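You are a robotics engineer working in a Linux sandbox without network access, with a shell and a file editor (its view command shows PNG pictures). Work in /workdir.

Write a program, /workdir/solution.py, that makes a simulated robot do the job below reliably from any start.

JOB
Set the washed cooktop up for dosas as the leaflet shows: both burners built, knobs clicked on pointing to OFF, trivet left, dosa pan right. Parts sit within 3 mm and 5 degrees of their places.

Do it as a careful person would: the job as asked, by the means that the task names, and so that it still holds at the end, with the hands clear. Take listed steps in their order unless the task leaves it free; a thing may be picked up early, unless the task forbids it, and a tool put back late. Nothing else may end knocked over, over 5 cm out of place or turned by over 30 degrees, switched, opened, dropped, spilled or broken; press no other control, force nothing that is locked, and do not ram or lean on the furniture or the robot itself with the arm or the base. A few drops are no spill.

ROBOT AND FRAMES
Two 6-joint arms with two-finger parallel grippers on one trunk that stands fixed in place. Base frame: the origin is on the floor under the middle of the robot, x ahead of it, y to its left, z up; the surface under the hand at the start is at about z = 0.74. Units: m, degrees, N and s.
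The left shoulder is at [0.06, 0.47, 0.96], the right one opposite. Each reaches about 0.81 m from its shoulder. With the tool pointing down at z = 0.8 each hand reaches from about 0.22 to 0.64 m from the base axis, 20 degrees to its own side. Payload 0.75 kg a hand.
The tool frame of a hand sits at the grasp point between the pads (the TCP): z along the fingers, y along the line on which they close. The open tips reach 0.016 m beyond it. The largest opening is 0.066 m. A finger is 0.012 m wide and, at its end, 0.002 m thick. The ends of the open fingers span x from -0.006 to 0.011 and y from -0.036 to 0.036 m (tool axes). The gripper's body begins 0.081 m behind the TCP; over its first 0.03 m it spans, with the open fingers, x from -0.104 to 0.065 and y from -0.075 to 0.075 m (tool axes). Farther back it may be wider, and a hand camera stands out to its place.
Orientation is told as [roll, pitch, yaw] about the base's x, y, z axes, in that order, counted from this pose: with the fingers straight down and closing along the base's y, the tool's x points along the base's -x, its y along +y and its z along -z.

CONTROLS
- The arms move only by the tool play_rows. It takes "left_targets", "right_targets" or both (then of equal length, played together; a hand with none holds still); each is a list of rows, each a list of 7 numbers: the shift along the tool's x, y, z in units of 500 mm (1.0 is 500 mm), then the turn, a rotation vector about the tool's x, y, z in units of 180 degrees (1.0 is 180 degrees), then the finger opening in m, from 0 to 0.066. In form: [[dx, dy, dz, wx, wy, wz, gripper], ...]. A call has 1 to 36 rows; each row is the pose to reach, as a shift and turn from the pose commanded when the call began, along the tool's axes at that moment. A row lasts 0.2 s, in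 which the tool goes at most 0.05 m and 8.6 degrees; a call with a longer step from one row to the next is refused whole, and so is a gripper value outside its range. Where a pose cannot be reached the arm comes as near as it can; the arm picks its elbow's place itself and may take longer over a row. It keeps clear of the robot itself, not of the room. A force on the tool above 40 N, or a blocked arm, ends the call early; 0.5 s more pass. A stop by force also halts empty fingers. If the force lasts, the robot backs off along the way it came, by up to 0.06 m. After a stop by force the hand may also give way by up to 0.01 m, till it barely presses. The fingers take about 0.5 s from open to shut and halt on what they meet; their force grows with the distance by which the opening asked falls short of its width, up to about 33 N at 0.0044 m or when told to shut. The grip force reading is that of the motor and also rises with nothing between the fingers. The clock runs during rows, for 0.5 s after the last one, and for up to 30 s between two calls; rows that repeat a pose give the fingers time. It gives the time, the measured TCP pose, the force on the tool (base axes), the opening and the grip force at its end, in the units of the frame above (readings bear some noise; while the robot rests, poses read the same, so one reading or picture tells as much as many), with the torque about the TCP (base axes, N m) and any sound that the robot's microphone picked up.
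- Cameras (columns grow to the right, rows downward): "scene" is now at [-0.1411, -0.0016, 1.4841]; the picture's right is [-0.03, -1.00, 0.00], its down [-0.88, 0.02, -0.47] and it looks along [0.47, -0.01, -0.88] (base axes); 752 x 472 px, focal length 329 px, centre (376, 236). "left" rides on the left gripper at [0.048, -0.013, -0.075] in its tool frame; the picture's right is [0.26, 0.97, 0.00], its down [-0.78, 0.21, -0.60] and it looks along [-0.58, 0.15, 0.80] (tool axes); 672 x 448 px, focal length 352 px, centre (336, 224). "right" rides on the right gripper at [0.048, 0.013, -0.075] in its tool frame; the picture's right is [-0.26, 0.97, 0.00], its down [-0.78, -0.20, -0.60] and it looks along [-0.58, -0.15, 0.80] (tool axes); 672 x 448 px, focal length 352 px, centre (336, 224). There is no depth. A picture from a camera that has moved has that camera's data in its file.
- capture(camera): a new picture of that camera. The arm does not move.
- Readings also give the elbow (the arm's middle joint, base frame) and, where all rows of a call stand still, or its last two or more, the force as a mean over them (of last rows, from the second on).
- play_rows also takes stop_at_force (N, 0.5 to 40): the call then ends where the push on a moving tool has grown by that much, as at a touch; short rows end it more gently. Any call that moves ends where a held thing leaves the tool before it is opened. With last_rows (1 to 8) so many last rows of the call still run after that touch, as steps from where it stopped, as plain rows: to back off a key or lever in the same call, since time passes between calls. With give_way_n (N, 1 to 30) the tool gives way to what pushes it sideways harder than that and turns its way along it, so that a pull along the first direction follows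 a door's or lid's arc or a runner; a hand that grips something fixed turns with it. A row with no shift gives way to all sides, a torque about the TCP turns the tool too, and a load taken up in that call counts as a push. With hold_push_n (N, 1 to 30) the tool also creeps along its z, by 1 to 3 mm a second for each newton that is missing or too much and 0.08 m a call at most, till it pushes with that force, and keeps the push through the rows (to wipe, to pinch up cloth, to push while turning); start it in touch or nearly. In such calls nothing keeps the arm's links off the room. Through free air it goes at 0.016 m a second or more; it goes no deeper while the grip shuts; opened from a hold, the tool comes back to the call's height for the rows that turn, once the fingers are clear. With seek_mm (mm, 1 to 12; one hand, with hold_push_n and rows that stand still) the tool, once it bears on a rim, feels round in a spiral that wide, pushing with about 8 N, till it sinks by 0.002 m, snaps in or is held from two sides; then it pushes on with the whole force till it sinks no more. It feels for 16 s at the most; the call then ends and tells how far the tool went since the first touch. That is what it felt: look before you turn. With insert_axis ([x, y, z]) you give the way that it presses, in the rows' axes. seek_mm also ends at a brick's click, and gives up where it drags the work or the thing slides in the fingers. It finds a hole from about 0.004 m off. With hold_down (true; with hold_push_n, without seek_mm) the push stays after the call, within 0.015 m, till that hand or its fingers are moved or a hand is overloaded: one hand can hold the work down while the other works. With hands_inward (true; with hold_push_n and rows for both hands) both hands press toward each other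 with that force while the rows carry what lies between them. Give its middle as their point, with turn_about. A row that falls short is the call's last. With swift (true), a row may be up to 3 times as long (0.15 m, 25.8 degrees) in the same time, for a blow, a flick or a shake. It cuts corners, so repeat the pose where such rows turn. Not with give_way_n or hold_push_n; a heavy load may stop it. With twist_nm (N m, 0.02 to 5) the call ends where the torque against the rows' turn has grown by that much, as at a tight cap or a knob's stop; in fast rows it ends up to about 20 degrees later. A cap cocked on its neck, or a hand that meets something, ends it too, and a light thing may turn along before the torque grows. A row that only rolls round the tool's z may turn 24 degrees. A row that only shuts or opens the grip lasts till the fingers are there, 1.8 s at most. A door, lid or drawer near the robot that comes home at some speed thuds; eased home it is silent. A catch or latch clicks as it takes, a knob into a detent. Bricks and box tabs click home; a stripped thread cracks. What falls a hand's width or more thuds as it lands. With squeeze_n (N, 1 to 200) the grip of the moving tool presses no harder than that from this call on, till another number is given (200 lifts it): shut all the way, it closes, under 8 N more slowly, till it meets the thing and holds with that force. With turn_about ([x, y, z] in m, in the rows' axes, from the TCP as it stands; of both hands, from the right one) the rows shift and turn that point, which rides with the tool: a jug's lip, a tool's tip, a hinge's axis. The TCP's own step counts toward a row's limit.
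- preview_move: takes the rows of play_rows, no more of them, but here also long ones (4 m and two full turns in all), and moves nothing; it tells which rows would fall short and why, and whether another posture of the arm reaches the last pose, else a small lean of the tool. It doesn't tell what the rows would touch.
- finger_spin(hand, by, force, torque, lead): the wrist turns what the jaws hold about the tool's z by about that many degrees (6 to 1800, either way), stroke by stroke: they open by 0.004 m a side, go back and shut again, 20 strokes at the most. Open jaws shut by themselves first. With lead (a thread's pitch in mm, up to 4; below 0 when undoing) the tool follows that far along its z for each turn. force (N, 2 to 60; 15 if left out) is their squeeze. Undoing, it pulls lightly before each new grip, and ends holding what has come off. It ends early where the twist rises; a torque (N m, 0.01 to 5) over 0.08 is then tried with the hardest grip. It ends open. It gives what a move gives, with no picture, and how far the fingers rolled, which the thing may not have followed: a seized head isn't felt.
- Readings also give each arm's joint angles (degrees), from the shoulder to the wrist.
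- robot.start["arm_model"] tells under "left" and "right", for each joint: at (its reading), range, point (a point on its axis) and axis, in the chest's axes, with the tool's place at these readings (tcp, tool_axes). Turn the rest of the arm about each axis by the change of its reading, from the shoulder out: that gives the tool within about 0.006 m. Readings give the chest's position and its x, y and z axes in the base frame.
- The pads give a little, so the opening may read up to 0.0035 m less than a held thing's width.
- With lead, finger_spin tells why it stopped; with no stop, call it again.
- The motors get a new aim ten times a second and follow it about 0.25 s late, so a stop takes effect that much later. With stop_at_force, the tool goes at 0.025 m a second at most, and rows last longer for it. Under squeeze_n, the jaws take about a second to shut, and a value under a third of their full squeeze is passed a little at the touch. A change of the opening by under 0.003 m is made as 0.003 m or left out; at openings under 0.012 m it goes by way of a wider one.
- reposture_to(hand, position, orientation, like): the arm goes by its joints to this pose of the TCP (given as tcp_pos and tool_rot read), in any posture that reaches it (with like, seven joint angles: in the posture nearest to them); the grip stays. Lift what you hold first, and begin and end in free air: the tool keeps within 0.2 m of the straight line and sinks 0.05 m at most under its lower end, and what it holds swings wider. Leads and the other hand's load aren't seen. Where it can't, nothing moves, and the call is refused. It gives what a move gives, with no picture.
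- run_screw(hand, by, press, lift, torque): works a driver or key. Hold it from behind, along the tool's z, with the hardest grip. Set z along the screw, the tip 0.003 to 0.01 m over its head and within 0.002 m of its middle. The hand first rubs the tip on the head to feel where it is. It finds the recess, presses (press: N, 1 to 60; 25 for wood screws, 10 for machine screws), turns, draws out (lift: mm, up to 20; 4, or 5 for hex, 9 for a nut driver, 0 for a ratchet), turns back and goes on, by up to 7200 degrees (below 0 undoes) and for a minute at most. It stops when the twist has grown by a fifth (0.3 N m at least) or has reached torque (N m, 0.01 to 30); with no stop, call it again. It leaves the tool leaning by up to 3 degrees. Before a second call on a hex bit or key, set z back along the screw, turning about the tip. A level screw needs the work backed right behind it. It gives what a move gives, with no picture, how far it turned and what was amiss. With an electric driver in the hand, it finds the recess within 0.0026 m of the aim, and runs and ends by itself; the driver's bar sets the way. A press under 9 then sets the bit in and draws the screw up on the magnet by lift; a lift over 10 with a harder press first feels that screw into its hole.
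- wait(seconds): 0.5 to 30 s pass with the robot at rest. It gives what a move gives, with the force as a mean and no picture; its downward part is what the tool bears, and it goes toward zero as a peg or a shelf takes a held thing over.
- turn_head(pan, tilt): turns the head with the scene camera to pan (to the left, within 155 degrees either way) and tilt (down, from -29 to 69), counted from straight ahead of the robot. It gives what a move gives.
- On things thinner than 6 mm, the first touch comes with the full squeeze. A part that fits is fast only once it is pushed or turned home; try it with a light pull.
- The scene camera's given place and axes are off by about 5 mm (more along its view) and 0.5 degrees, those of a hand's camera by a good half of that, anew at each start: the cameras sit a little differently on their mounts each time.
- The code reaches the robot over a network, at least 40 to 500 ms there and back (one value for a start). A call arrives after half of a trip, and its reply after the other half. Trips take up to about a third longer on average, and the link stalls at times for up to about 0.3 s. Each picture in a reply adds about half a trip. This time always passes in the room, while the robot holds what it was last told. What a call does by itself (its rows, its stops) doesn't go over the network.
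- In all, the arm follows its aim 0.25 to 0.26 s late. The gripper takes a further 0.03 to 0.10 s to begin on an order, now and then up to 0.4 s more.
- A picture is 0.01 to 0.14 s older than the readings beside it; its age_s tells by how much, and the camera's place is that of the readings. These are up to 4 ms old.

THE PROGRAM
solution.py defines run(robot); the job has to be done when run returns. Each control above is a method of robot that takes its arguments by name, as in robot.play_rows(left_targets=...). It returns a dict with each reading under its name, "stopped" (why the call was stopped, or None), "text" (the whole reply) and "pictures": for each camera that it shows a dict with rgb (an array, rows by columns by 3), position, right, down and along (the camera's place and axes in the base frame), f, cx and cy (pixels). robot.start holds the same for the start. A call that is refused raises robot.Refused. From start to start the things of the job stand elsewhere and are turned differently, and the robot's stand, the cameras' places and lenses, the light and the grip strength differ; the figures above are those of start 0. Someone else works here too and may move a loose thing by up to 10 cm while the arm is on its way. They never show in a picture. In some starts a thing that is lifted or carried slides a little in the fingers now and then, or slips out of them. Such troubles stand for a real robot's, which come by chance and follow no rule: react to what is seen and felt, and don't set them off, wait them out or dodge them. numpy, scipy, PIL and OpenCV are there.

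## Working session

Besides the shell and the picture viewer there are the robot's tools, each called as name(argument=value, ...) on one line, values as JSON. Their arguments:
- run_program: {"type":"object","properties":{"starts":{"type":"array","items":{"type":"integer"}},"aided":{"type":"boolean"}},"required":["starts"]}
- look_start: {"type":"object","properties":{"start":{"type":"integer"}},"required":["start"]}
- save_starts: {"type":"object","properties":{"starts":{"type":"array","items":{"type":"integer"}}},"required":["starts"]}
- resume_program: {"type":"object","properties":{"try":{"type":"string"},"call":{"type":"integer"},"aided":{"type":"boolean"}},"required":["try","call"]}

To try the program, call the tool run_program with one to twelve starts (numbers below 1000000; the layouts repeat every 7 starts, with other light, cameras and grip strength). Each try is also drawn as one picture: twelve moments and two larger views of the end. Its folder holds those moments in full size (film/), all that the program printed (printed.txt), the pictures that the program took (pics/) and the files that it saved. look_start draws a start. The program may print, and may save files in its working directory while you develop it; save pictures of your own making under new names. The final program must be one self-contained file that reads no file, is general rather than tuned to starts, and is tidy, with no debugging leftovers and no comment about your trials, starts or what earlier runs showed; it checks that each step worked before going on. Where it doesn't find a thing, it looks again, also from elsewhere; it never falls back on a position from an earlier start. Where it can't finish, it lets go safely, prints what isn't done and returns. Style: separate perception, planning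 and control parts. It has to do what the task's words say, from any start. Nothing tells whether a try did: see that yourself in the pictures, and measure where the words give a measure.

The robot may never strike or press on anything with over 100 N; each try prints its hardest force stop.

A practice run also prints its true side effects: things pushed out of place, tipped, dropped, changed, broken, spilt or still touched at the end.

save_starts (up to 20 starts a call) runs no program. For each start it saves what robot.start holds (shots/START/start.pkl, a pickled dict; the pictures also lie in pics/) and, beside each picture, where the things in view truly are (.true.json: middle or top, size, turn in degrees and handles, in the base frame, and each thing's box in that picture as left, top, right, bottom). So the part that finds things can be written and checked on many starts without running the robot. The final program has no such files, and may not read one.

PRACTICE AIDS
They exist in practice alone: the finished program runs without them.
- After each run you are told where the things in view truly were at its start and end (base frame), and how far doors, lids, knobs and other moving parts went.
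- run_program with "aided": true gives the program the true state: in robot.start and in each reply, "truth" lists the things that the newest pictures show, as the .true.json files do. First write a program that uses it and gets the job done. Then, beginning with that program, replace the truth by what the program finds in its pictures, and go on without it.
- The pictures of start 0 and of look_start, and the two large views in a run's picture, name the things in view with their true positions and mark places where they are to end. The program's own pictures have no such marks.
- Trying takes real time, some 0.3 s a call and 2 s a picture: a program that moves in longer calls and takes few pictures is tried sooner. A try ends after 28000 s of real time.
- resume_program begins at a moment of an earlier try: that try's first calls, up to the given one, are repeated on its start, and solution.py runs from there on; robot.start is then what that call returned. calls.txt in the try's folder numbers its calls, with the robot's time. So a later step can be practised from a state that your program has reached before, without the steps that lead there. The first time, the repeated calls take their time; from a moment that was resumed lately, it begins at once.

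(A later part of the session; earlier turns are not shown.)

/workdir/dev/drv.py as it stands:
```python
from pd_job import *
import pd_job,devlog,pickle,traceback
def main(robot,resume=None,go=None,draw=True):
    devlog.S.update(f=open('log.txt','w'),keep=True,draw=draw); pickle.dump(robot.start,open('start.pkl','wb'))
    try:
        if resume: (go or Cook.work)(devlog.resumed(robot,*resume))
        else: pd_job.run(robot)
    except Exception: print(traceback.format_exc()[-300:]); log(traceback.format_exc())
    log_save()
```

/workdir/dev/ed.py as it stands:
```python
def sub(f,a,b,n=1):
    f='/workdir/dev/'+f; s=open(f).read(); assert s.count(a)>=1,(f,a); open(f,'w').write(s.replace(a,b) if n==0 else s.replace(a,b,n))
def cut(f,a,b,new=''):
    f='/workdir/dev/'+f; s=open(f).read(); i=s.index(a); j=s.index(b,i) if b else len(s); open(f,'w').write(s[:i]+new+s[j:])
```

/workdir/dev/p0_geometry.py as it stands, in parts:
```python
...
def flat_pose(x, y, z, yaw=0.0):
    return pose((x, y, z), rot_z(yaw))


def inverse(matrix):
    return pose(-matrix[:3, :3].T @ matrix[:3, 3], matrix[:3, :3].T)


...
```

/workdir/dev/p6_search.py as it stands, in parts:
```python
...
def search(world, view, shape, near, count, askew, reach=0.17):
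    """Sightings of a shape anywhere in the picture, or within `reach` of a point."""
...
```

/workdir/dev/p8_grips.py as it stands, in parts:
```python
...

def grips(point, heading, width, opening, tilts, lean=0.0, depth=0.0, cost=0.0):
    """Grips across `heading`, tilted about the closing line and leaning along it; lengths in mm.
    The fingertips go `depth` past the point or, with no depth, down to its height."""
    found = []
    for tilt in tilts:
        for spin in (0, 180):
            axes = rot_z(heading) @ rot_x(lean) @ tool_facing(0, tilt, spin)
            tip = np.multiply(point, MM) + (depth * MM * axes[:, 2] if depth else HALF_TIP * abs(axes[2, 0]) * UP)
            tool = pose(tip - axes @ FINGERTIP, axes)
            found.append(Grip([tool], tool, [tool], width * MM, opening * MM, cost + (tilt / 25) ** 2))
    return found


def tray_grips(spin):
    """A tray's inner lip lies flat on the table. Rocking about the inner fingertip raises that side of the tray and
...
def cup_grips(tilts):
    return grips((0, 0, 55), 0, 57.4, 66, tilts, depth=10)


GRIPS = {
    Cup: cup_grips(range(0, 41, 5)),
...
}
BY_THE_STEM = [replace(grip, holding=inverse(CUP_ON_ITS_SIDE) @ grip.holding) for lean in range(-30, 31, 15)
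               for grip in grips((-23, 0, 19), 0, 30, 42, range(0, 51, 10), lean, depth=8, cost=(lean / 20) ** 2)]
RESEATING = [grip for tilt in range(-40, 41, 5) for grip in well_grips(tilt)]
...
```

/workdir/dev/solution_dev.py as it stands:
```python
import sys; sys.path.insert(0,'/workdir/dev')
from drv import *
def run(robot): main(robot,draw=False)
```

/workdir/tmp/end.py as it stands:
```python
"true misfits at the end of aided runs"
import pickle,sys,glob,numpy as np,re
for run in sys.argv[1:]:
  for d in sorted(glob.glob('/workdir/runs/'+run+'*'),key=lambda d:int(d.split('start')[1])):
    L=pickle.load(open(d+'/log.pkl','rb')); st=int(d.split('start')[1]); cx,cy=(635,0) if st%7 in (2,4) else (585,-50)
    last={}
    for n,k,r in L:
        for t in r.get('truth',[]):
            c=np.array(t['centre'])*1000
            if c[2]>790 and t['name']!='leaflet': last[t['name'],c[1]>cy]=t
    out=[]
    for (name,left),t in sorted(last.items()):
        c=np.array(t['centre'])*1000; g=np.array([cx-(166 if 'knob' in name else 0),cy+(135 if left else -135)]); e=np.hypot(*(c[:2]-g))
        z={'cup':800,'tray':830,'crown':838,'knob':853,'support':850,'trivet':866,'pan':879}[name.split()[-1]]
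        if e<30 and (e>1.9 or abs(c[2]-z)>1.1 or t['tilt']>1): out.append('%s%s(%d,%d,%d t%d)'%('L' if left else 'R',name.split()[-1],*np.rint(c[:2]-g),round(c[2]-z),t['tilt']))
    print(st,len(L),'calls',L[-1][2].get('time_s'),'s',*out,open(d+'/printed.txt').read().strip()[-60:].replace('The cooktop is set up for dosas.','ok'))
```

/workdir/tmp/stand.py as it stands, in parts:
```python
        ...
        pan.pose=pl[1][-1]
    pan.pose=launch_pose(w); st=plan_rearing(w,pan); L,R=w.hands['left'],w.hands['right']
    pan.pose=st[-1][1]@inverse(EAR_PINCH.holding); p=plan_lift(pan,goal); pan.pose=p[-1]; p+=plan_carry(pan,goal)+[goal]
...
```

```bash
cd /workdir/dev; python3 - <<'E'
from ed import *
cut('p8_grips.py','GRIPS = {','BY_THE_STEM','''def crown_grips(tilts):
    return grips((0, 0, 0.5), 0, 56.8, 66, tilts)


def support_grips(tilts):
    return grips((71, 0, 24), 90, 53.5, 66, tilts, depth=12)


def trivet_grips(tilts):
    sides = (((48.2, -7, 0.5), 90), ((-48.4, -6, 0.5), 90), ((0, 42.7, 0.5), 0), ((0, -42.8, 0.5), 0))
    return [grip for point, heading in sides for grip in grips(point, heading, 17, 29, tilts)]


def last_resort(spares):
    """Grips that are less sure, for when the others don't reach."""
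    return [replace(grip, cost=grip.cost + 6) for grip in spares]


GRIPS = {
    Cup: cup_grips(range(0, 41, 5)) + last_resort(cup_grips((45, 50))),
    ToppledCup: [replace(grip, taking=[CUP_ON_ITS_SIDE @ flat_pose(0, 0, 0, roll) @ grip.holding],
                         cost=((tilt - 50) / 25) ** 2 + (roll / 15) ** 2)
                 for tilt in range(30, 86, 5) for grip in cup_grips([tilt]) for roll in range(-30, 31, 15)],
    Crown: crown_grips(range(0, 36, 5)) + last_resort(crown_grips((40, 45))),
    Knob: grips((0, 0, 20.5), 0, 12, 24, range(-24, 25, 8)) + last_resort(
        [grip for heading in range(0, 180, 15) for grip in grips((0, 0, 2), heading, 42, 54, (-20, 0, 20))]),
    Tray: tray_grips(0) + tray_grips(1),
    Support: support_grips(range(-30, 31, 6)) + last_resort(support_grips((-48, -42, -36, 36, 42, 48))),
    Trivet: trivet_grips(range(-24, 25, 8)) + last_resort(trivet_grips((-40, -32, 32, 40))),
}
''')
sub('p8_grips.py','''depth=0.0, cost=0.0):''','''depth=0.0):''')
sub('p8_grips.py','''cost + (tilt / 25) ** 2))''','''(tilt / 25) ** 2))''')
sub('p8_grips.py','''BY_THE_STEM = [replace(grip, holding=inverse(CUP_ON_ITS_SIDE) @ grip.holding) for lean in range(-30, 31, 15)
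               for grip in grips((-23, 0, 19), 0, 30, 42, range(0, 51, 10), lean, depth=8, cost=(lean / 20) ** 2)]''','''BY_THE_STEM = [replace(grip, holding=inverse(CUP_ON_ITS_SIDE) @ grip.holding, cost=grip.cost + (lean / 20) ** 2)
               for lean in range(-30, 31, 15) for grip in grips((-23, 0, 19), 0, 30, 42, range(0, 51, 10), lean, 8)]''')
E
cd ..; sed -i 's/    pan.pose=launch_pose(w); st/    cal=[sum(joint_margin(h.joints_for(pose(p,tool_facing(heading_to(h,p),t,s*h.side))))>0 for x,y,z,t,s in c.CALIBRATION for p in [apply(w.cooktop.pose,(x,y*h.side,z))]) for h in w.hands.values()]; out.append(str(cal))\n&/' tmp/stand.py
(python3 tmp/stand.py 093_start97 "[(585,-50),(585,0),(585,50),(585,-100),(635,0),(635,-50),(635,50)]" > tmp/mc1.txt &  python3 tmp/stand.py 093_start100 "[(635,-50),(685,0),(685,50),(685,-50),(635,100),(635,-100)]" > tmp/mc2.txt; wait); cut -c1-130 tmp/mc[12].txt
```

```text
(585, -50) 2 1 6 2 6 1 1 1 8 2 9 [6, 6] drags 3 margins [12. 19.] L end [ 58.  54.  49. -39.  28. -45.] R end [ -0.  41.  96. 127.
(585, 0) 1 1 4 2 1 1 1 1 7 1 8 [6, 6] drags 3 margins [ 6. 16.] L end [ 56.  43.  69. -50.  20. -34.] R end [  6.  42.  95. 133.  
(585, 50) 1 2 4 4 1 2 1 1 9 1 9 [6, 6] drags 2 margins [ 0. 12.] L end [ 52.  36.  83. -63.  14. -21.] R end [ 12.  43.  93. 139. 
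(585, -100) 4 1 8 1 6 1 3 1 9 4 12 [4, 6] drags NODRAG margins [-10.  22.] L end [ 61.  73.  12. -28.  45. -58.] R end [ -7.  42. 
(635, 0) 3 3 5 5 3 3 1 1 10 2 11 [6, 6] drags 3 margins [ 7. 15.] L end [ 51.  50.  55. -33.  22. -53.] R end [  5.  49.  80. 128.
(635, -50) 7 2 9 3 5 2 1 1 9 5 16 [5, 6] drags 3 margins [ 2. 16.] L end [ 54.  65.  26. -25.  36. -62.] R end [ -0.  48.  81. 123
(635, 50) 2 7 3 9 2 5 1 1 13 1 11 [6, 5] drags 3 margins [-1. 13.] L end [ 48.  42.  72. -40.  14. -47.] R end [ 11.  50.  78. 133
(635, -50) 8 2 NONE 3 4 2 1 1 9 7 17 [5, 6] drags 2 margins [-1. 17.] L end [ 54.  68.  21. -25.  40. -66.] R end [  2.  47.  83. 
(685, 0) NONE(noadj) 11 NONE(noadj) NONE 9 6 1 1 21 14 19 [4, 5] drags 2 margins [4. 8.] L end [ 48.  63.  31. -19.  33. -74.] R e
(685, 50) 7 NONE(noadj) 9 NONE(noadj) 4 15 1 1 24 4 26 [6, 0] drags 2 margins [5. 6.] L end [ 44.  50.  55. -20.  20. -73.] R end 
(685, -50) NONE(noadj) 5 NONE(noadj) 7 22 3 1 1 14 31 NONE(noadj) [0, 6] drags 2 margins [-11.   8.] L end [ 51.  73.  11. -19.  4
(635, 100) 2 NONE(noadj) 3 NONE(noadj) 1 16 1 5 20 1 2 [6, 0] drags 2 margins [-5.  7.] L end [ 44.  36.  83. -48.   9. -45.] R en
(635, -100) NONE(noadj) 1 NONE(noadj) 2 20 1 4 1 14 17 21 [0, 6] drags 2 margins [-11.  17.] L end [ 57.  73.  11. -26.  45. -65.]
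```

```bash
cd /workdir; cat > solution.py <<'E'
import sys; sys.path.insert(0,'/workdir/dev')
from drv import *
for kind in (Cup,Crown,Support,Trivet):
    for g in GRIPS[kind]:
        if g.cost<6: g.cost+=12
def run(robot): main(robot,draw=False)
E
cp solution.py tmp/t_steep.py
```

```text
(no output)
```

run_program(starts=[100,101], aided=true)

```text
start 100: the program ran to its end; ended at 1472 s after 518 calls; force stops 0; side effects: none; picture: runs/094_start100/film.png
truly, at the start (base frame, m): burner cup middle [0.385, 0.119, 0.776], turned -100.0 degrees; washed drip tray middle [0.328, 0.26, 0.747], turned -88.0 degrees; brass burner crown middle [0.384, -0.092, 0.748], turned -91.0 degrees; washed pan support middle [0.646, 0.378, 0.755], turned -80.0 degrees; burner cup middle [0.39, 0.034, 0.776], turned -87.0 degrees; washed drip tray middle [0.327, -0.429, 0.747], turned -85.0 degrees; brass burner crown middle [0.261, -0.017, 0.748], turned -84.0 degrees; washed pan support middle [0.396, 0.511, 0.755], turned -36.0 degrees; washed trivet middle [0.314, -0.242, 0.745], turned -110.0 degrees; washed dosa pan middle [0.644, -0.43, 0.753], turned -12.0 degrees; cooktop knob middle [0.3, 0.107, 0.756], turned -21.0 degrees; cooktop knob middle [0.289, -0.121, 0.756], turned -160.0 degrees
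truly, at the end (base frame, m): burner cup middle [0.635, 0.135, 0.8], turned -130.0 degrees; washed drip tray middle [0.636, 0.134, 0.83], turned 41.0 degrees; washed pan support middle [0.636, -0.135, 0.85], turned 46.0 degrees; washed drip tray middle [0.635, -0.135, 0.83], turned -49.0 degrees; brass burner crown middle [0.635, 0.135, 0.838], turned -134.0 degrees; washed pan support middle [0.636, 0.135, 0.85], turned -45.0 degrees; washed trivet middle [0.636, 0.135, 0.866], turned -89.0 degrees; washed dosa pan middle [0.635, -0.136, 0.879], turned -66.0 degrees; cooktop knob middle [0.469, 0.135, 0.853], turned -90.0 degrees; cooktop knob middle [0.469, -0.135, 0.853], turned -91.0 degrees
The cooktop is set up for dosas.

start 101: the program ran to its end; ended at 1334 s after 488 calls; force stops 0; side effects: none; picture: runs/094_start101/film.png
truly, at the start (base frame, m): burner cup middle [0.321, 0.06, 0.776], turned -89.0 degrees; washed drip tray middle [0.28, 0.222, 0.747], turned -91.0 degrees; brass burner crown middle [0.354, -0.118, 0.748], turned -124.0 degrees; washed pan support middle [0.704, 0.391, 0.755], turned -58.0 degrees; burner cup middle [0.351, -0.016, 0.777], turned -91.0 degrees; washed drip tray middle [0.287, -0.525, 0.747], turned -97.0 degrees; brass burner crown middle [0.229, -0.074, 0.748], turned -80.0 degrees; washed pan support middle [0.37, 0.474, 0.755], turned -35.0 degrees; washed trivet middle [0.28, -0.293, 0.745], turned -90.0 degrees; washed dosa pan middle [0.615, -0.484, 0.753], turned -17.0 degrees; cooktop knob middle [0.237, 0.041, 0.756], turned -27.0 degrees; cooktop knob middle [0.232, -0.176, 0.756], turned -172.0 degrees
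truly, at the end (base frame, m): burner cup middle [0.585, 0.085, 0.8], turned 51.0 degrees; washed drip tray middle [0.586, 0.086, 0.83], turned -70.0 degrees; washed pan support middle [0.587, -0.185, 0.85], turned -135.0 degrees; washed drip tray middle [0.586, -0.185, 0.83], turned 74.0 degrees; brass burner crown middle [0.585, 0.085, 0.838], turned 35.0 degrees; washed pan support middle [0.585, 0.086, 0.85], turned -45.0 degrees; washed trivet middle [0.583, 0.085, 0.866], turned -90.0 degrees; washed dosa pan middle [0.585, -0.185, 0.879], turned -65.0 degrees; cooktop knob middle [0.419, 0.085, 0.853], turned -90.0 degrees; cooktop knob middle [0.419, -0.185, 0.853], turned -91.0 degrees
The cooktop is set up for dosas.
```

```bash
cd /workdir; for r in 094_start100 094_start101; do grep "=====" runs/$r/log.txt | grep -v "tray\|knob" | cut -c1-100;  dev/ls_ $r 14 130; done; cp dev/solution_dev.py solution.py
```

```text
[31 90s] ===== left burner cup left  deliver tilt 30 30 w 57.4 cost 15.2 goal [  0.  135.  -69.9] -3
[52 172s] ===== right burner cup right  deliver tilt 30 30 w 57.4 cost 14.5 goal [   0.  -135.   -69
[162 483s] ===== left burner crown left  deliver tilt 40 40 w 56.8 cost 13.2 goal [  0. 135.  -4.] 8
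[170 514s] ===== left burner crown left  deliver tilt 40 40 w 56.8 cost 11 goal [  0. 135.  -4.] -50
[191 574s] ===== right burner crown right  deliver tilt 40 40 w 56.8 cost 9.84 goal [   0. -135.   -
[269 773s] ===== right pan support left  deliver tilt 36 36 w 53.5 cost 24.2 goal [-148.    0.   -0.
[292 834s] ===== right pan support right  deliver tilt 36 36 w 53.5 cost 9.3 goal [  -0.27 -135.07  
[307 879s] ===== right pan support right  deliver tilt 36 36 w 53.5 cost 9.43 goal [  -0.27 -135.07 
[329 948s] ===== right pan support right  deliver tilt 42 42 w 53.5 cost 10.1 goal [   1.17 -134.1  
[353 1008s] ===== right pan support right adjust shove tilt 42 42 w 53.5 cost 9.41 goal [   0. -135.
[374 1054s] ===== left pan support left  deliver tilt 42 42 w 53.5 cost 9.93 goal [  0.4  134.84   1
[395 1111s] ===== left trivet right  deliver tilt 32 32 w 17 cost 25 goal [-148.    0.    0.] -120
[413 1161s] ===== left trivet left  deliver tilt 32 32 w 17 cost 8.66 goal [  0.  135.   28.3] -90
== 094_start100: 19 moves: left tray x3; right tray x4; right support x3; 
[90 281s] STOP play_rows stopped in row 9 (left hand): the held thing left the tool; the commanded pose is now the measured one
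[91 282s] SETBACK in put stopped in row 9 (left hand): the held thing left the tool; the commanded pose is now the measured one 0
[92 283s] SETBACK stopped in row 9 (left hand): the held thing left the tool; the commanded pose is now the measured one
[92 283s] MISSING drip tray [327.45 253.39 861.06]
[167 500s] MISSING burner crown [260.19 -18.81 740.93]
[167 500s] SETBACK the burner crown is not where it was
[301 862s] STOP play_rows stopped in row 12 (right hand): the held thing left the tool; the commanded pose is now the measured one
[302 864s] SETBACK stopped in row 12 (right hand): the held thing left the tool; the commanded pose is now the measured one
[302 864s] MISSING pan support [483.69  -2.85 879.93]
[320 926s] WIDER pan support 0
[322 932s] SETBACK in put the grip doesn't hold 49.3
[33 124s] ===== left burner cup left  deliver tilt 25 25 w 57.4 cost 14.1 goal [ -0.  135.  -69.9] -
[40 148s] ===== left burner cup left  deliver tilt 25 25 w 57.4 cost 14.1 goal [ -0.  135.  -69.9] 1
[64 213s] ===== right burner cup right  deliver tilt 15 15 w 57.4 cost 13 goal [   0.  -135.   -69.9
[153 462s] ===== left burner crown left  deliver tilt 25 25 w 56.8 cost 15.6 goal [ -0. 135.  -4.] 1
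[175 525s] ===== right burner crown right  deliver tilt 20 20 w 56.8 cost 13.6 goal [   0. -135.   -
[276 776s] ===== right pan support left  deliver tilt 36 36 w 53.5 cost 23.5 goal [-148.    0.    0.
[297 830s] ===== right pan support right  deliver tilt 36 36 w 53.5 cost 8.73 goal [   0.3  -134.85 
[316 880s] ===== left pan support left  deliver tilt 36 36 w 53.5 cost 8.74 goal [  0.13 135.21   1.
[337 935s] ===== left pan support left adjust adjust tilt 36 36 w 53.5 cost 8.41 goal [  0.14 135.27
[354 968s] ===== left trivet right  deliver tilt 8 8 w 17 cost 27.4 goal [-148.    0.    0.] -90
[371 1017s] ===== left trivet left  deliver tilt 32 32 w 17 cost 8.29 goal [  0.  135.   28.3] -90
== 094_start101: 17 moves: left tray x3; right tray x3; right knob  x2; left support x2; 
[38 143s] MISSING burner cup [318.99  60.03 741.78]
[38 143s] SETBACK the burner cup is not where it was
```

```bash
cd /workdir/dev; python3 - <<'E'
from ed import *
sub('p8_grips.py',''' + last_resort(cup_grips((45, 50))),''',''',''')
E
```

```text
(no output)
```

run_program(starts=[109,110,111,112,113,114,115,116,117,118,119,120], aided=true)

```text
start 109: the program ran to its end; ended at 1193 s after 473 calls; force stops 0; side effects: none; picture: runs/095_start109/film.png
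truly, at the start (base frame, m): burner cup middle [0.372, 0.129, 0.776], turned -101.0 degrees; washed drip tray middle [0.322, 0.268, 0.747], turned -90.0 degrees; brass burner crown middle [0.375, -0.067, 0.748], turned -125.0 degrees; washed pan support middle [0.702, 0.396, 0.755], turned -62.0 degrees; burner cup middle [0.375, 0.034, 0.776], turned -85.0 degrees; washed drip tray middle [0.336, -0.459, 0.747], turned -90.0 degrees; brass burner crown middle [0.288, -0.023, 0.748], turned -95.0 degrees; washed pan support middle [0.4, 0.527, 0.755], turned -42.0 degrees; washed trivet middle [0.293, -0.246, 0.745], turned -95.0 degrees; washed dosa pan middle [0.648, -0.463, 0.753], turned 7.0 degrees; cooktop knob middle [0.291, 0.063, 0.756], turned -36.0 degrees; cooktop knob middle [0.272, -0.107, 0.756], turned -175.0 degrees
truly, at the end (base frame, m): burner cup middle [0.635, 0.135, 0.8], turned -131.0 degrees; washed drip tray middle [0.636, 0.135, 0.83], turned 59.0 degrees; washed pan support middle [0.635, -0.133, 0.85], turned -135.0 degrees; washed drip tray middle [0.634, -0.134, 0.83], turned -18.0 degrees; brass burner crown middle [0.635, 0.135, 0.838], turned -45.0 degrees; washed pan support middle [0.636, 0.134, 0.85], turned 135.0 degrees; washed trivet middle [0.636, 0.135, 0.866], turned -90.0 degrees; washed dosa pan middle [0.633, -0.136, 0.879], turned -65.0 degrees; cooktop knob middle [0.469, 0.135, 0.853], turned -90.0 degrees; cooktop knob middle [0.469, -0.135, 0.853], turned -91.0 degrees
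The cooktop is set up for dosas.

start 110: the program ran to its end; ended at 1252 s after 458 calls; force stops 0; side effects: none; picture: runs/095_start110/film.png
truly, at the start (base frame, m): burner cup middle [0.348, 0.085, 0.776], turned -108.0 degrees; washed drip tray middle [0.288, 0.23, 0.747], turned -90.0 degrees; brass burner crown middle [0.341, -0.128, 0.748], turned -126.0 degrees; washed pan support middle [0.613, 0.321, 0.755], turned -93.0 degrees; burner cup middle [0.327, -0.003, 0.776], turned -108.0 degrees; washed drip tray middle [0.299, -0.509, 0.747], turned -105.0 degrees; brass burner crown middle [0.226, -0.068, 0.748], turned -88.0 degrees; washed pan support middle [0.345, 0.455, 0.755], turned -40.0 degrees; washed trivet middle [0.281, -0.291, 0.745], turned -87.0 degrees; washed dosa pan middle [0.624, -0.47, 0.753], turned -6.0 degrees; cooktop knob middle [0.219, 0.051, 0.756], turned -21.0 degrees; cooktop knob middle [0.247, -0.145, 0.756], turned 176.0 degrees
truly, at the end (base frame, m): burner cup middle [0.585, 0.085, 0.8], turned -147.0 degrees; washed drip tray middle [0.585, 0.085, 0.83], turned -59.0 degrees; washed pan support middle [0.583, -0.186, 0.85], turned -135.0 degrees; washed drip tray middle [0.585, -0.186, 0.83], turned -66.0 degrees; brass burner crown middle [0.585, 0.085, 0.838], turned 33.0 degrees; washed pan support middle [0.586, 0.084, 0.85], turned 135.0 degrees; washed trivet middle [0.586, 0.085, 0.866], turned -90.0 degrees; washed dosa pan middle [0.585, -0.185, 0.879], turned -65.0 degrees; cooktop knob middle [0.419, 0.085, 0.853], turned -89.0 degrees; cooktop knob middle [0.419, -0.185, 0.853], turned -90.0 degrees
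The cooktop is set up for dosas.

start 111: the program ran to its end; ended at 1347 s after 486 calls; force stops 0; side effects: none; picture: runs/095_start111/film.png
truly, at the start (base frame, m): burner cup middle [0.317, 0.074, 0.776], turned -100.0 degrees; washed drip tray middle [0.285, 0.223, 0.747], turned -89.0 degrees; brass burner crown middle [0.335, -0.155, 0.748], turned -97.0 degrees; washed pan support middle [0.674, 0.35, 0.755], turned -76.0 degrees; burner cup middle [0.337, -0.024, 0.776], turned -91.0 degrees; washed drip tray middle [0.31, -0.475, 0.747], turned -91.0 degrees; brass burner crown middle [0.25, -0.068, 0.748], turned -85.0 degrees; washed pan support middle [0.378, 0.457, 0.755], turned -51.0 degrees; washed trivet middle [0.244, -0.286, 0.745], turned -89.0 degrees; washed dosa pan middle [0.652, -0.515, 0.753], turned 23.0 degrees; cooktop knob middle [0.232, 0.055, 0.756], turned -71.0 degrees; cooktop knob middle [0.241, -0.171, 0.756], turned -179.0 degrees
truly, at the end (base frame, m): burner cup middle [0.585, 0.085, 0.8], turned -141.0 degrees; washed drip tray middle [0.585, 0.085, 0.83], turned -74.0 degrees; washed pan support middle [0.584, -0.186, 0.85], turned -46.0 degrees; washed drip tray middle [0.585, -0.186, 0.83], turned -171.0 degrees; brass burner crown middle [0.585, 0.084, 0.838], turned 4.0 degrees; washed pan support middle [0.585, 0.084, 0.85], turned 135.0 degrees; washed trivet middle [0.585, 0.085, 0.866], turned -89.0 degrees; washed dosa pan middle [0.585, -0.184, 0.879], turned -66.0 degrees; cooktop knob middle [0.419, 0.085, 0.853], turned -90.0 degrees; cooktop knob middle [0.419, -0.185, 0.853], turned -91.0 degrees
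The cooktop is set up for dosas.

start 112: the program ran to its end; ended at 1247 s after 480 calls; force stops 0; side effects: none; picture: runs/095_start112/film.png
truly, at the start (base frame, m): burner cup middle [0.351, 0.064, 0.777], turned -77.0 degrees; washed drip tray middle [0.29, 0.223, 0.747], turned -92.0 degrees; brass burner crown middle [0.352, -0.12, 0.748], turned -120.0 degrees; washed pan support middle [0.586, 0.337, 0.755], turned -59.0 degrees; burner cup middle [0.34, -0.023, 0.776], turned -108.0 degrees; washed drip tray middle [0.32, -0.55, 0.747], turned -99.0 degrees; brass burner crown middle [0.257, -0.074, 0.748], turned -92.0 degrees; washed pan support middle [0.412, 0.473, 0.755], turned -39.0 degrees; washed trivet middle [0.291, -0.299, 0.745], turned -61.0 degrees; washed dosa pan middle [0.672, -0.513, 0.753], turned 2.0 degrees; cooktop knob middle [0.249, 0.061, 0.756], turned -29.0 degrees; cooktop knob middle [0.233, -0.158, 0.756], turned -165.0 degrees
truly, at the end (base frame, m): burner cup middle [0.585, 0.085, 0.8], turned -127.0 degrees; washed drip tray middle [0.585, 0.085, 0.83], turned -73.0 degrees; washed pan support middle [0.586, -0.184, 0.85], turned -45.0 degrees; washed drip tray middle [0.585, -0.185, 0.83], turned 106.0 degrees; brass burner crown middle [0.585, 0.085, 0.838], turned -23.0 degrees; washed pan support middle [0.585, 0.085, 0.85], turned 135.0 degrees; washed trivet middle [0.585, 0.085, 0.866], turned -90.0 degrees; washed dosa pan middle [0.585, -0.185, 0.879], turned -66.0 degrees; cooktop knob middle [0.419, 0.085, 0.853], turned -90.0 degrees; cooktop knob middle [0.419, -0.185, 0.853], turned -92.0 degrees
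The cooktop is set up for dosas.

start 113: the program ran to its end; ended at 1348 s after 486 calls; force stops 0; side effects: none; picture: runs/095_start113/film.png
truly, at the start (base frame, m): burner cup middle [0.344, 0.085, 0.776], turned -83.0 degrees; washed drip tray middle [0.289, 0.223, 0.747], turned -90.0 degrees; brass burner crown middle [0.353, -0.101, 0.748], turned -107.0 degrees; washed pan support middle [0.608, 0.325, 0.755], turned -50.0 degrees; burner cup middle [0.347, -0.003, 0.776], turned -85.0 degrees; washed drip tray middle [0.308, -0.495, 0.747], turned -98.0 degrees; brass burner crown middle [0.241, -0.068, 0.748], turned -107.0 degrees; washed pan support middle [0.329, 0.466, 0.755], turned -42.0 degrees; washed trivet middle [0.339, -0.311, 0.745], turned -91.0 degrees; washed dosa pan middle [0.62, -0.458, 0.753], turned -3.0 degrees; cooktop knob middle [0.235, 0.076, 0.756], turned -50.0 degrees; cooktop knob middle [0.351, -0.191, 0.756], turned -138.0 degrees
truly, at the end (base frame, m): burner cup middle [0.585, 0.085, 0.8], turned 173.0 degrees; washed drip tray middle [0.586, 0.085, 0.83], turned -71.0 degrees; washed pan support middle [0.584, -0.184, 0.85], turned 45.0 degrees; washed drip tray middle [0.584, -0.185, 0.83], turned 60.0 degrees; brass burner crown middle [0.586, 0.085, 0.838], turned 12.0 degrees; washed pan support middle [0.586, 0.084, 0.85], turned 135.0 degrees; washed trivet middle [0.585, 0.085, 0.866], turned -90.0 degrees; washed dosa pan middle [0.585, -0.184, 0.879], turned -66.0 degrees; cooktop knob middle [0.419, 0.085, 0.853], turned -89.0 degrees; cooktop knob middle [0.419, -0.185, 0.853], turned -89.0 degrees
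The cooktop is set up for dosas.

start 114: the program ran to its end; ended at 1282 s after 528 calls; force stops 0; side effects: none; picture: runs/095_start114/film.png
truly, at the start (base frame, m): burner cup middle [0.385, 0.119, 0.776], turned -100.0 degrees; washed drip tray middle [0.328, 0.26, 0.747], turned -88.0 degrees; brass burner crown middle [0.384, -0.092, 0.748], turned -91.0 degrees; washed pan support middle [0.646, 0.378, 0.755], turned -80.0 degrees; burner cup middle [0.39, 0.034, 0.776], turned -87.0 degrees; washed drip tray middle [0.327, -0.429, 0.747], turned -85.0 degrees; brass burner crown middle [0.261, -0.017, 0.748], turned -84.0 degrees; washed pan support middle [0.396, 0.511, 0.755], turned -36.0 degrees; washed trivet middle [0.314, -0.242, 0.745], turned -110.0 degrees; washed dosa pan middle [0.645, -0.43, 0.753], turned -12.0 degrees; cooktop knob middle [0.3, 0.107, 0.756], turned -21.0 degrees; cooktop knob middle [0.289, -0.121, 0.756], turned -160.0 degrees
truly, at the end (base frame, m): burner cup middle [0.635, 0.135, 0.8], turned -130.0 degrees; washed drip tray middle [0.636, 0.135, 0.83], turned 61.0 degrees; washed pan support middle [0.635, -0.135, 0.85], turned -135.0 degrees; washed drip tray middle [0.636, -0.135, 0.83], turned -35.0 degrees; brass burner crown middle [0.634, 0.135, 0.838], turned 46.0 degrees; washed pan support middle [0.635, 0.134, 0.85], turned 135.0 degrees; washed trivet middle [0.636, 0.135, 0.866], turned -90.0 degrees; washed dosa pan middle [0.636, -0.136, 0.879], turned -66.0 degrees; cooktop knob middle [0.469, 0.135, 0.853], turned -90.0 degrees; cooktop knob middle [0.469, -0.135, 0.853], turned -91.0 degrees
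The cooktop is set up for dosas.

start 115: the program ran to its end; ended at 1244 s after 463 calls; force stops 0; side effects: none; picture: runs/095_start115/film.png
truly, at the start (base frame, m): burner cup middle [0.321, 0.06, 0.776], turned -89.0 degrees; washed drip tray middle [0.28, 0.222, 0.747], turned -91.0 degrees; brass burner crown middle [0.354, -0.118, 0.748], turned -124.0 degrees; washed pan support middle [0.704, 0.391, 0.755], turned -58.0 degrees; burner cup middle [0.351, -0.016, 0.777], turned -91.0 degrees; washed drip tray middle [0.287, -0.525, 0.747], turned -97.0 degrees; brass burner crown middle [0.229, -0.074, 0.748], turned -80.0 degrees; washed pan support middle [0.37, 0.474, 0.755], turned -35.0 degrees; washed trivet middle [0.28, -0.293, 0.745], turned -90.0 degrees; washed dosa pan middle [0.615, -0.484, 0.753], turned -17.0 degrees; cooktop knob middle [0.237, 0.041, 0.756], turned -27.0 degrees; cooktop knob middle [0.232, -0.176, 0.756], turned -172.0 degrees
truly, at the end (base frame, m): burner cup middle [0.585, 0.085, 0.8], turned -109.0 degrees; washed drip tray middle [0.586, 0.084, 0.83], turned -71.0 degrees; washed pan support middle [0.584, -0.185, 0.85], turned -135.0 degrees; washed drip tray middle [0.585, -0.186, 0.83], turned 75.0 degrees; brass burner crown middle [0.585, 0.085, 0.838], turned 40.0 degrees; washed pan support middle [0.585, 0.083, 0.85], turned 135.0 degrees; washed trivet middle [0.586, 0.085, 0.866], turned -90.0 degrees; washed dosa pan middle [0.585, -0.184, 0.879], turned -65.0 degrees; cooktop knob middle [0.419, 0.085, 0.853], turned -90.0 degrees; cooktop knob middle [0.419, -0.185, 0.853], turned -90.0 degrees
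The cooktop is set up for dosas.

start 116: the program ran to its end; ended at 1140 s after 475 calls; force stops 0; side effects: none; picture: runs/095_start116/film.png
truly, at the start (base frame, m): burner cup middle [0.372, 0.129, 0.776], turned -101.0 degrees; washed drip tray middle [0.322, 0.268, 0.747], turned -90.0 degrees; brass burner crown middle [0.375, -0.067, 0.748], turned -125.0 degrees; washed pan support middle [0.702, 0.396, 0.755], turned -62.0 degrees; burner cup middle [0.375, 0.034, 0.776], turned -85.0 degrees; washed drip tray middle [0.336, -0.459, 0.747], turned -90.0 degrees; brass burner crown middle [0.288, -0.023, 0.748], turned -95.0 degrees; washed pan support middle [0.4, 0.527, 0.755], turned -42.0 degrees; washed trivet middle [0.293, -0.246, 0.745], turned -95.0 degrees; washed dosa pan middle [0.648, -0.463, 0.753], turned 7.0 degrees; cooktop knob middle [0.291, 0.063, 0.756], turned -36.0 degrees; cooktop knob middle [0.272, -0.107, 0.756], turned -175.0 degrees
truly, at the end (base frame, m): burner cup middle [0.635, 0.135, 0.8], turned -131.0 degrees; washed drip tray middle [0.636, 0.134, 0.83], turned 59.0 degrees; washed pan support middle [0.636, -0.135, 0.85], turned -135.0 degrees; washed drip tray middle [0.636, -0.136, 0.83], turned -18.0 degrees; brass burner crown middle [0.635, 0.135, 0.838], turned -45.0 degrees; washed pan support middle [0.635, 0.134, 0.85], turned 135.0 degrees; washed trivet middle [0.636, 0.135, 0.866], turned -90.0 degrees; washed dosa pan middle [0.634, -0.136, 0.879], turned -66.0 degrees; cooktop knob middle [0.469, 0.135, 0.853], turned -90.0 degrees; cooktop knob middle [0.469, -0.135, 0.853], turned -91.0 degrees
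The cooktop is set up for dosas.

start 117: the program ran to its end; ended at 1193 s after 496 calls; force stops 0; side effects: none; picture: runs/095_start117/film.png
truly, at the start (base frame, m): burner cup middle [0.348, 0.085, 0.776], turned -108.0 degrees; washed drip tray middle [0.288, 0.23, 0.747], turned -90.0 degrees; brass burner crown middle [0.341, -0.128, 0.748], turned -126.0 degrees; washed pan support middle [0.613, 0.321, 0.755], turned -93.0 degrees; burner cup middle [0.327, -0.003, 0.776], turned -108.0 degrees; washed drip tray middle [0.299, -0.509, 0.747], turned -105.0 degrees; brass burner crown middle [0.226, -0.068, 0.748], turned -88.0 degrees; washed pan support middle [0.345, 0.455, 0.755], turned -40.0 degrees; washed trivet middle [0.281, -0.291, 0.745], turned -87.0 degrees; washed dosa pan middle [0.624, -0.47, 0.753], turned -6.0 degrees; cooktop knob middle [0.219, 0.051, 0.756], turned -21.0 degrees; cooktop knob middle [0.247, -0.145, 0.756], turned 176.0 degrees
truly, at the end (base frame, m): burner cup middle [0.586, 0.085, 0.8], turned -147.0 degrees; washed drip tray middle [0.584, 0.086, 0.83], turned -61.0 degrees; washed pan support middle [0.585, -0.185, 0.85], turned -135.0 degrees; washed drip tray middle [0.585, -0.185, 0.83], turned -67.0 degrees; brass burner crown middle [0.585, 0.085, 0.838], turned 32.0 degrees; washed pan support middle [0.585, 0.085, 0.85], turned 135.0 degrees; washed trivet middle [0.586, 0.085, 0.866], turned -89.0 degrees; washed dosa pan middle [0.584, -0.185, 0.879], turned -65.0 degrees; cooktop knob middle [0.419, 0.085, 0.853], turned -89.0 degrees; cooktop knob middle [0.419, -0.185, 0.853], turned -90.0 degrees
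The cooktop is set up for dosas.

start 118: the program ran to its end; ended at 1165 s after 474 calls; force stops 0; side effects: none; picture: runs/095_start118/film.png
truly, at the start (base frame, m): burner cup middle [0.317, 0.074, 0.776], turned -100.0 degrees; washed drip tray middle [0.285, 0.223, 0.747], turned -89.0 degrees; brass burner crown middle [0.335, -0.155, 0.748], turned -97.0 degrees; washed pan support middle [0.674, 0.35, 0.755], turned -76.0 degrees; burner cup middle [0.337, -0.024, 0.776], turned -91.0 degrees; washed drip tray middle [0.31, -0.475, 0.747], turned -91.0 degrees; brass burner crown middle [0.25, -0.068, 0.748], turned -85.0 degrees; washed pan support middle [0.378, 0.457, 0.755], turned -51.0 degrees; washed trivet middle [0.244, -0.286, 0.745], turned -89.0 degrees; washed dosa pan middle [0.652, -0.515, 0.753], turned 23.0 degrees; cooktop knob middle [0.232, 0.055, 0.756], turned -71.0 degrees; cooktop knob middle [0.241, -0.171, 0.756], turned -179.0 degrees
truly, at the end (base frame, m): burner cup middle [0.586, 0.085, 0.8], turned -140.0 degrees; washed drip tray middle [0.586, 0.086, 0.83], turned -69.0 degrees; washed pan support middle [0.585, -0.186, 0.85], turned -135.0 degrees; washed drip tray middle [0.586, -0.185, 0.83], turned 78.0 degrees; brass burner crown middle [0.586, 0.085, 0.838], turned 15.0 degrees; washed pan support middle [0.586, 0.084, 0.85], turned 135.0 degrees; washed trivet middle [0.585, 0.085, 0.866], turned -90.0 degrees; washed dosa pan middle [0.586, -0.185, 0.879], turned -66.0 degrees; cooktop knob middle [0.419, 0.085, 0.853], turned -89.0 degrees; cooktop knob middle [0.419, -0.185, 0.853], turned -90.0 degrees
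The cooktop is set up for dosas.

start 119: the program ran to its end; ended at 1553 s after 575 calls; force stops 0; side effects: none; picture: runs/095_start119/film.png
truly, at the start (base frame, m): burner cup middle [0.351, 0.064, 0.777], turned -77.0 degrees; washed drip tray middle [0.29, 0.223, 0.747], turned -92.0 degrees; brass burner crown middle [0.352, -0.12, 0.748], turned -120.0 degrees; washed pan support middle [0.586, 0.337, 0.755], turned -59.0 degrees; burner cup middle [0.34, -0.023, 0.776], turned -108.0 degrees; washed drip tray middle [0.32, -0.55, 0.747], turned -99.0 degrees; brass burner crown middle [0.257, -0.074, 0.748], turned -92.0 degrees; washed pan support middle [0.412, 0.473, 0.755], turned -39.0 degrees; washed trivet middle [0.291, -0.299, 0.745], turned -61.0 degrees; washed dosa pan middle [0.672, -0.513, 0.753], turned 2.0 degrees; cooktop knob middle [0.249, 0.061, 0.756], turned -29.0 degrees; cooktop knob middle [0.233, -0.158, 0.756], turned -165.0 degrees
truly, at the end (base frame, m): burner cup middle [0.585, 0.085, 0.8], turned -128.0 degrees; washed drip tray middle [0.585, 0.085, 0.83], turned -64.0 degrees; washed pan support middle [0.584, -0.184, 0.85], turned -45.0 degrees; washed drip tray middle [0.585, -0.185, 0.83], turned -31.0 degrees; brass burner crown middle [0.586, 0.085, 0.838], turned -24.0 degrees; washed pan support middle [0.585, 0.085, 0.85], turned 135.0 degrees; washed trivet middle [0.586, 0.085, 0.866], turned -91.0 degrees; washed dosa pan middle [0.585, -0.185, 0.879], turned -65.0 degrees; cooktop knob middle [0.419, 0.085, 0.853], turned -89.0 degrees; cooktop knob middle [0.419, -0.185, 0.853], turned -90.0 degrees
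The cooktop is set up for dosas.

start 120: the program ran to its end; ended at 1121 s after 466 calls; force stops 0; side effects: none; picture: runs/095_start120/film.png
truly, at the start (base frame, m): burner cup middle [0.344, 0.085, 0.776], turned -83.0 degrees; washed drip tray middle [0.289, 0.223, 0.747], turned -90.0 degrees; brass burner crown middle [0.353, -0.101, 0.748], turned -107.0 degrees; washed pan support middle [0.608, 0.325, 0.755], turned -50.0 degrees; burner cup middle [0.347, -0.003, 0.776], turned -85.0 degrees; washed drip tray middle [0.308, -0.495, 0.747], turned -98.0 degrees; brass burner crown middle [0.241, -0.068, 0.748], turned -107.0 degrees; washed pan support middle [0.329, 0.466, 0.755], turned -42.0 degrees; washed trivet middle [0.339, -0.311, 0.745], turned -91.0 degrees; washed dosa pan middle [0.62, -0.458, 0.753], turned -3.0 degrees; cooktop knob middle [0.235, 0.076, 0.756], turned -50.0 degrees; cooktop knob middle [0.351, -0.191, 0.756], turned -138.0 degrees
truly, at the end (base frame, m): burner cup middle [0.585, 0.085, 0.8], turned -123.0 degrees; washed drip tray middle [0.586, 0.085, 0.83], turned -70.0 degrees; washed pan support middle [0.584, -0.186, 0.85], turned -45.0 degrees; washed drip tray middle [0.585, -0.186, 0.83], turned 61.0 degrees; brass burner crown middle [0.585, 0.084, 0.838], turned 11.0 degrees; washed pan support middle [0.585, 0.084, 0.85], turned 136.0 degrees; washed trivet middle [0.585, 0.085, 0.866], turned -90.0 degrees; washed dosa pan middle [0.584, -0.183, 0.879], turned -65.0 degrees; cooktop knob middle [0.419, 0.085, 0.853], turned -90.0 degrees; cooktop knob middle [0.419, -0.185, 0.853], turned -90.0 degrees
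The cooktop is set up for dosas.
```

```bash
cd /workdir; python3 tmp/end.py $(ls runs | grep ^095_); for r in $(ls runs | grep ^095_); do dev/ls_ $r 14 110 | grep -v "WIDER\|heard\|STOP"; done; cp final.py versions/v4.py
```

```text
109 473 calls 1193.3 s Rpan(-2,-1,0 t0) Rsupport(0,2,0 t0) ok
110 458 calls 1251.5 s Rsupport(-2,-1,0 t0) ok
111 486 calls 1346.9 s ok
112 480 calls 1247.1 s ok
113 486 calls 1348.2 s ok
114 528 calls 1281.6 s ok
115 463 calls 1243.8 s Lsupport(0,-2,0 t0) ok
116 475 calls 1139.5 s ok
117 496 calls 1193.2 s ok
118 474 calls 1165.3 s ok
119 575 calls 1552.5 s ok
120 466 calls 1121.3 s Rpan(-1,2,0 t0) ok
== 095_start109: 16 moves: left tray x5; 
== 095_start110: 15 moves: left tray x3; 
== 095_start111: 15 moves: left tray x3; 
[161 488s] SETBACK stopped in row 11 (left hand): the held thing left the tool; the commanded pose is now the 
[161 488s] MISSING burner crown [249.89 -71.02 783.29]
== 095_start112: 15 moves: left tray x3; right tray x3; 
== 095_start113: 17 moves: left tray x3; right knob  x2; left trivet  x3; 
[37 145s] MISSING burner cup [343.95  83.37 743.29]
[37 145s] SETBACK the burner cup is not where it was
== 095_start114: 17 moves: left tray x4; right tray x4; right support x2; 
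== 095_start115: 16 moves: left tray x3; right knob  x2; 
[158 455s] SETBACK the fingers have met something
== 095_start116: 15 moves: left tray x4; 
== 095_start117: 17 moves: left tray x3; right tray x4; 
[260 643s] SETBACK in thread [0. 0. 0.]
== 095_start118: 15 moves: left tray x3; right tray x3; 
[227 585s] SETBACK in put a pose is out of reach 24.1
[227 585s] SETBACK a pose is out of reach
== 095_start119: 20 moves: left tray x9; left support x2; 
[173 512s] SETBACK the grip doesn't hold
== 095_start120: 15 moves: left tray x3; right knob  x2; 
```

```bash
cd /workdir; s(){ grep -v "settle\|sighting\|short\|fit \|INHAND" runs/$1/log.txt | awk -F'[][ ]' '($2>='$2' && $2<='$3')' | cut -c1-170; }; s 095_start118 212 245; echo; s 095_start115 150 166; echo; grep "=====.*tray\|MISFIT left drip" runs/095_start119/log.txt | cut -c1-90
```

```text
[212 559s] gap 12.3 in hand [-0.46  0.4  -0.65  0.64  0.42 -0.81] [0.4, -0.4, -1.5]
[214 562s] WIDER knob 0
[214 562s] TRUTH wider Knob [419.  86. 869.] z [852. 885.] yaw 1 tilt 0 | est-true [-1.    2.62  2.56] dyaw -1.01 lean 6.14
[214 562s] TRUTH hover Knob [419.  86. 869.] z [852. 885.] yaw 1 tilt 0 | est-true [-1.    2.62  2.56] dyaw -1.01 lean 6.14
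[219 575s] thread [1.34 0.52 2.4 ] 0.118 [2.6, -1.3, 3.6]
[220 575s] turn true -0.12 [0.14, -0.08, 0.04]
[222 578s] press 16 [-0.3  -0.21 -1.28] [-0.6, 0.3, 14.1] 
[223 580s]   > heard: snap
[224 581s] press 23 [-0.89 -0.21 -2.57] [-5.4, 4.7, 20.4] snap
[226 583s] TRUTH down Knob [419.  85. 853.] z [837. 869.] yaw 1 tilt 0 | est-true [-1.41  2.16  2.49] dyaw -0.982 lean 1.11
[227 585s] SETBACK in put a pose is out of reach 24.1
[227 585s] SETBACK a pose is out of reach
[230 596s] MISFIT left knob [-0.75 -0.46  0.36] lean 0.568 yaw 1.16
[230 596s] TRUTH left Knob [419.  85. 853.] z [837. 869.] yaw 1 tilt 0 | est-true [-2.04  1.26  2.6 ] dyaw 0.311 lean 0.534
[230 596s] CHECKPOINT 230
[230 596s] ===== right knob right  deliver tilt 0 0 w 12 cost 0.967 goal [-165.7 -135.     4. ] 0
[235 610s] TRUTH before Knob [ 241. -171.  756.] z [740. 772.] yaw -89 tilt 0 | est-true [-0.92  2.1   1.45] dyaw 0.00145 lean 0.0515
[236 613s] at grip [-0.95 -0.37  1.67  0.01  0.02 -0.18] dz -1.67
[237 615s] gap 12.3 33.3
[237 615s] aside [ 0.  0. 12.]
[239 618s] gap 12.3 in hand [-0.55  0.88  0.41  1.85  0.61  0.16] [-0.5, -0.9, -1.7]
[239 618s] TRUTH lifted Knob [ 241. -172.  796.] z [780. 813.] yaw -89 tilt 0 | est-true [-1.01  1.41  0.53] dyaw 0.325 lean 2.02
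[241 625s] gap 12.3 in hand [-0.86  0.7   0.19  1.56  1.28 -0.07] [3.3, 2.8, -0.2]
[243 627s] TRUTH hover Knob [ 419. -184.  872.] z [855. 889.] yaw 0 tilt 2 | est-true [ 0.05  2.23 -0.51] dyaw 0.022 lean 0.305

[151 432s] MISFIT right drip tray [-0.26 -0.66  0.01] lean 0.144 yaw 0
[151 432s] TRUTH left Tray [ 585. -186.  830.] z [823. 837.] yaw 75 tilt 0 | est-true [-3.03  0.9   0.86] dyaw 0 lean 0.181
[151 432s] CHECKPOINT 151
[151 432s] ===== left burner crown left  deliver tilt 25 25 w 56.8 cost 3.5 goal [  0. 135.  -4.] 120
[157 452s] TRUTH before Crown [229. -74. 748.] z [740. 756.] yaw -80 tilt 0 | est-true [-3.89 -0.61 -0.39] dyaw 0 lean 0.468
[158 455s] at grip [-0.18  0.63 -5.64 -0.22  0.06  0.26] dz 5.21
[158 455s] SETBACK the fingers have met something
[159 459s] ===== left burner crown left  deliver tilt 25 25 w 56.8 cost 3.39 goal [  0. 135.  -4.] 120
[164 468s] TRUTH before Crown [229. -74. 748.] z [740. 756.] yaw -80 tilt 0 | est-true [-3.88 -0.63 -0.45] dyaw 0 lean 0.625
[165 470s] at grip [ 1.   -0.33 -1.45  0.02  0.12  0.01] dz 0.91
[166 472s] gap 56.2 33.2
[166 472s] aside [ 0.  0. 12.]

[77 243s] ===== left drip tray left  deliver tilt 5 36.1 w 43 cost 6.42 goal [  0.  135.  
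[101 310s] MISFIT left drip tray [ 1.64 -2.59  0.4 ] lean 0.249 yaw 0
[101 310s] ===== left drip tray left adjust centre tilt 30 30 w 66 cost 2.37 goal [ -0.  1
[117 354s] MISFIT left drip tray [ 2.18 -2.41  0.27] lean 0.204 yaw 0
[117 354s] ===== left drip tray left adjust centre tilt 30 30 w 66 cost 2.37 goal [  0.  1
[133 399s] MISFIT left drip tray [ 1.75 -1.4   0.35] lean 0.173 yaw 0
[133 399s] ===== left drip tray left adjust centre tilt 30 30 w 66 cost 2.37 goal [  0.  1
[150 448s] MISFIT left drip tray [ 3.15 -1.97  0.18] lean 0.08 yaw 0
[150 448s] ===== left drip tray left adjust centre tilt 30 30 w 66 cost 2.38 goal [  0.  1
[167 496s] MISFIT left drip tray [ 3.28 -2.38  0.11] lean 0.295 yaw 0
[167 496s] ===== left drip tray left adjust reseat tilt 38.4 38.4 w 43 cost 8.34 goal [  0
[179 527s] MISFIT left drip tray [0.05 4.17 0.17] lean 0.0389 yaw 0
[179 527s] ===== left drip tray left adjust centre tilt 30 30 w 66 cost 2.36 goal [  0.  1
[200 583s] MISFIT left drip tray [1.77 1.61 0.13] lean 0.228 yaw 0
[200 583s] ===== right drip tray right  deliver tilt 0 25.3 w 43 cost 1.64 goal [   0.  -1
[390 1069s] MISFIT left drip tray [1.76 1.98 0.06] lean 0.379 yaw 0
[425 1145s] MISFIT left drip tray [0.64 0.21 0.44] lean 0.416 yaw 0
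```

```bash
cd /workdir; cat > tmp/cen.py <<'E'
import re,glob,numpy as np
first=[];rep=[]
for f in sorted(glob.glob('runs/0[89]*/log.txt')):
    if f<'runs/089': continue
    ev=[]
    for l in open(f):
        if '=====' in l: ev.append(('C' if 'centre' in l else 'M',l.split()[3]))
        elif 'MISFIT' in l and 'drip tray' in l: ev.append(('X',np.array([float(x) for x in re.search(r'tray \[(.*?)\]',l).group(1).split()][:2])))
    for i in range(2,len(ev)-1):
        if ev[i][0]=='C' and ev[i-1][0]=='X' and ev[i+1][0]=='X':
            (rep if ev[i-2][0]=='C' else first).append(np.r_[ev[i-1][1],ev[i+1][1],ev[i][1]=='left'])
for n,a in (('first',first),('rep',rep)):
    a=np.array(a); b=(a[:,:2]*a[:,2:4]).sum()/(a[:,:2]**2).sum()
    print(n,len(a),'slope',b.round(2),'before',np.hypot(*a[:,:2].T).mean().round(2),'after',np.percentile(np.hypot(*a[:,2:4].T),[25,50,75,90]).round(2),'mean L',a[a[:,4]==1,2:4].mean(0).round(2),'R',a[a[:,4]==0,2:4].mean(0).round(2))
E
python3 tmp/cen.py
```

```text
first 72 slope 0.07 before 3.06 after [0.77 1.4  1.63 2.16] mean L [ 0.73 -0.33] R [0.57 0.2 ]
rep 21 slope 0.59 before 2.38 after [0.78 1.28 2.11 3.72] mean L [ 1.31 -0.92] R [0.61 0.62]
```

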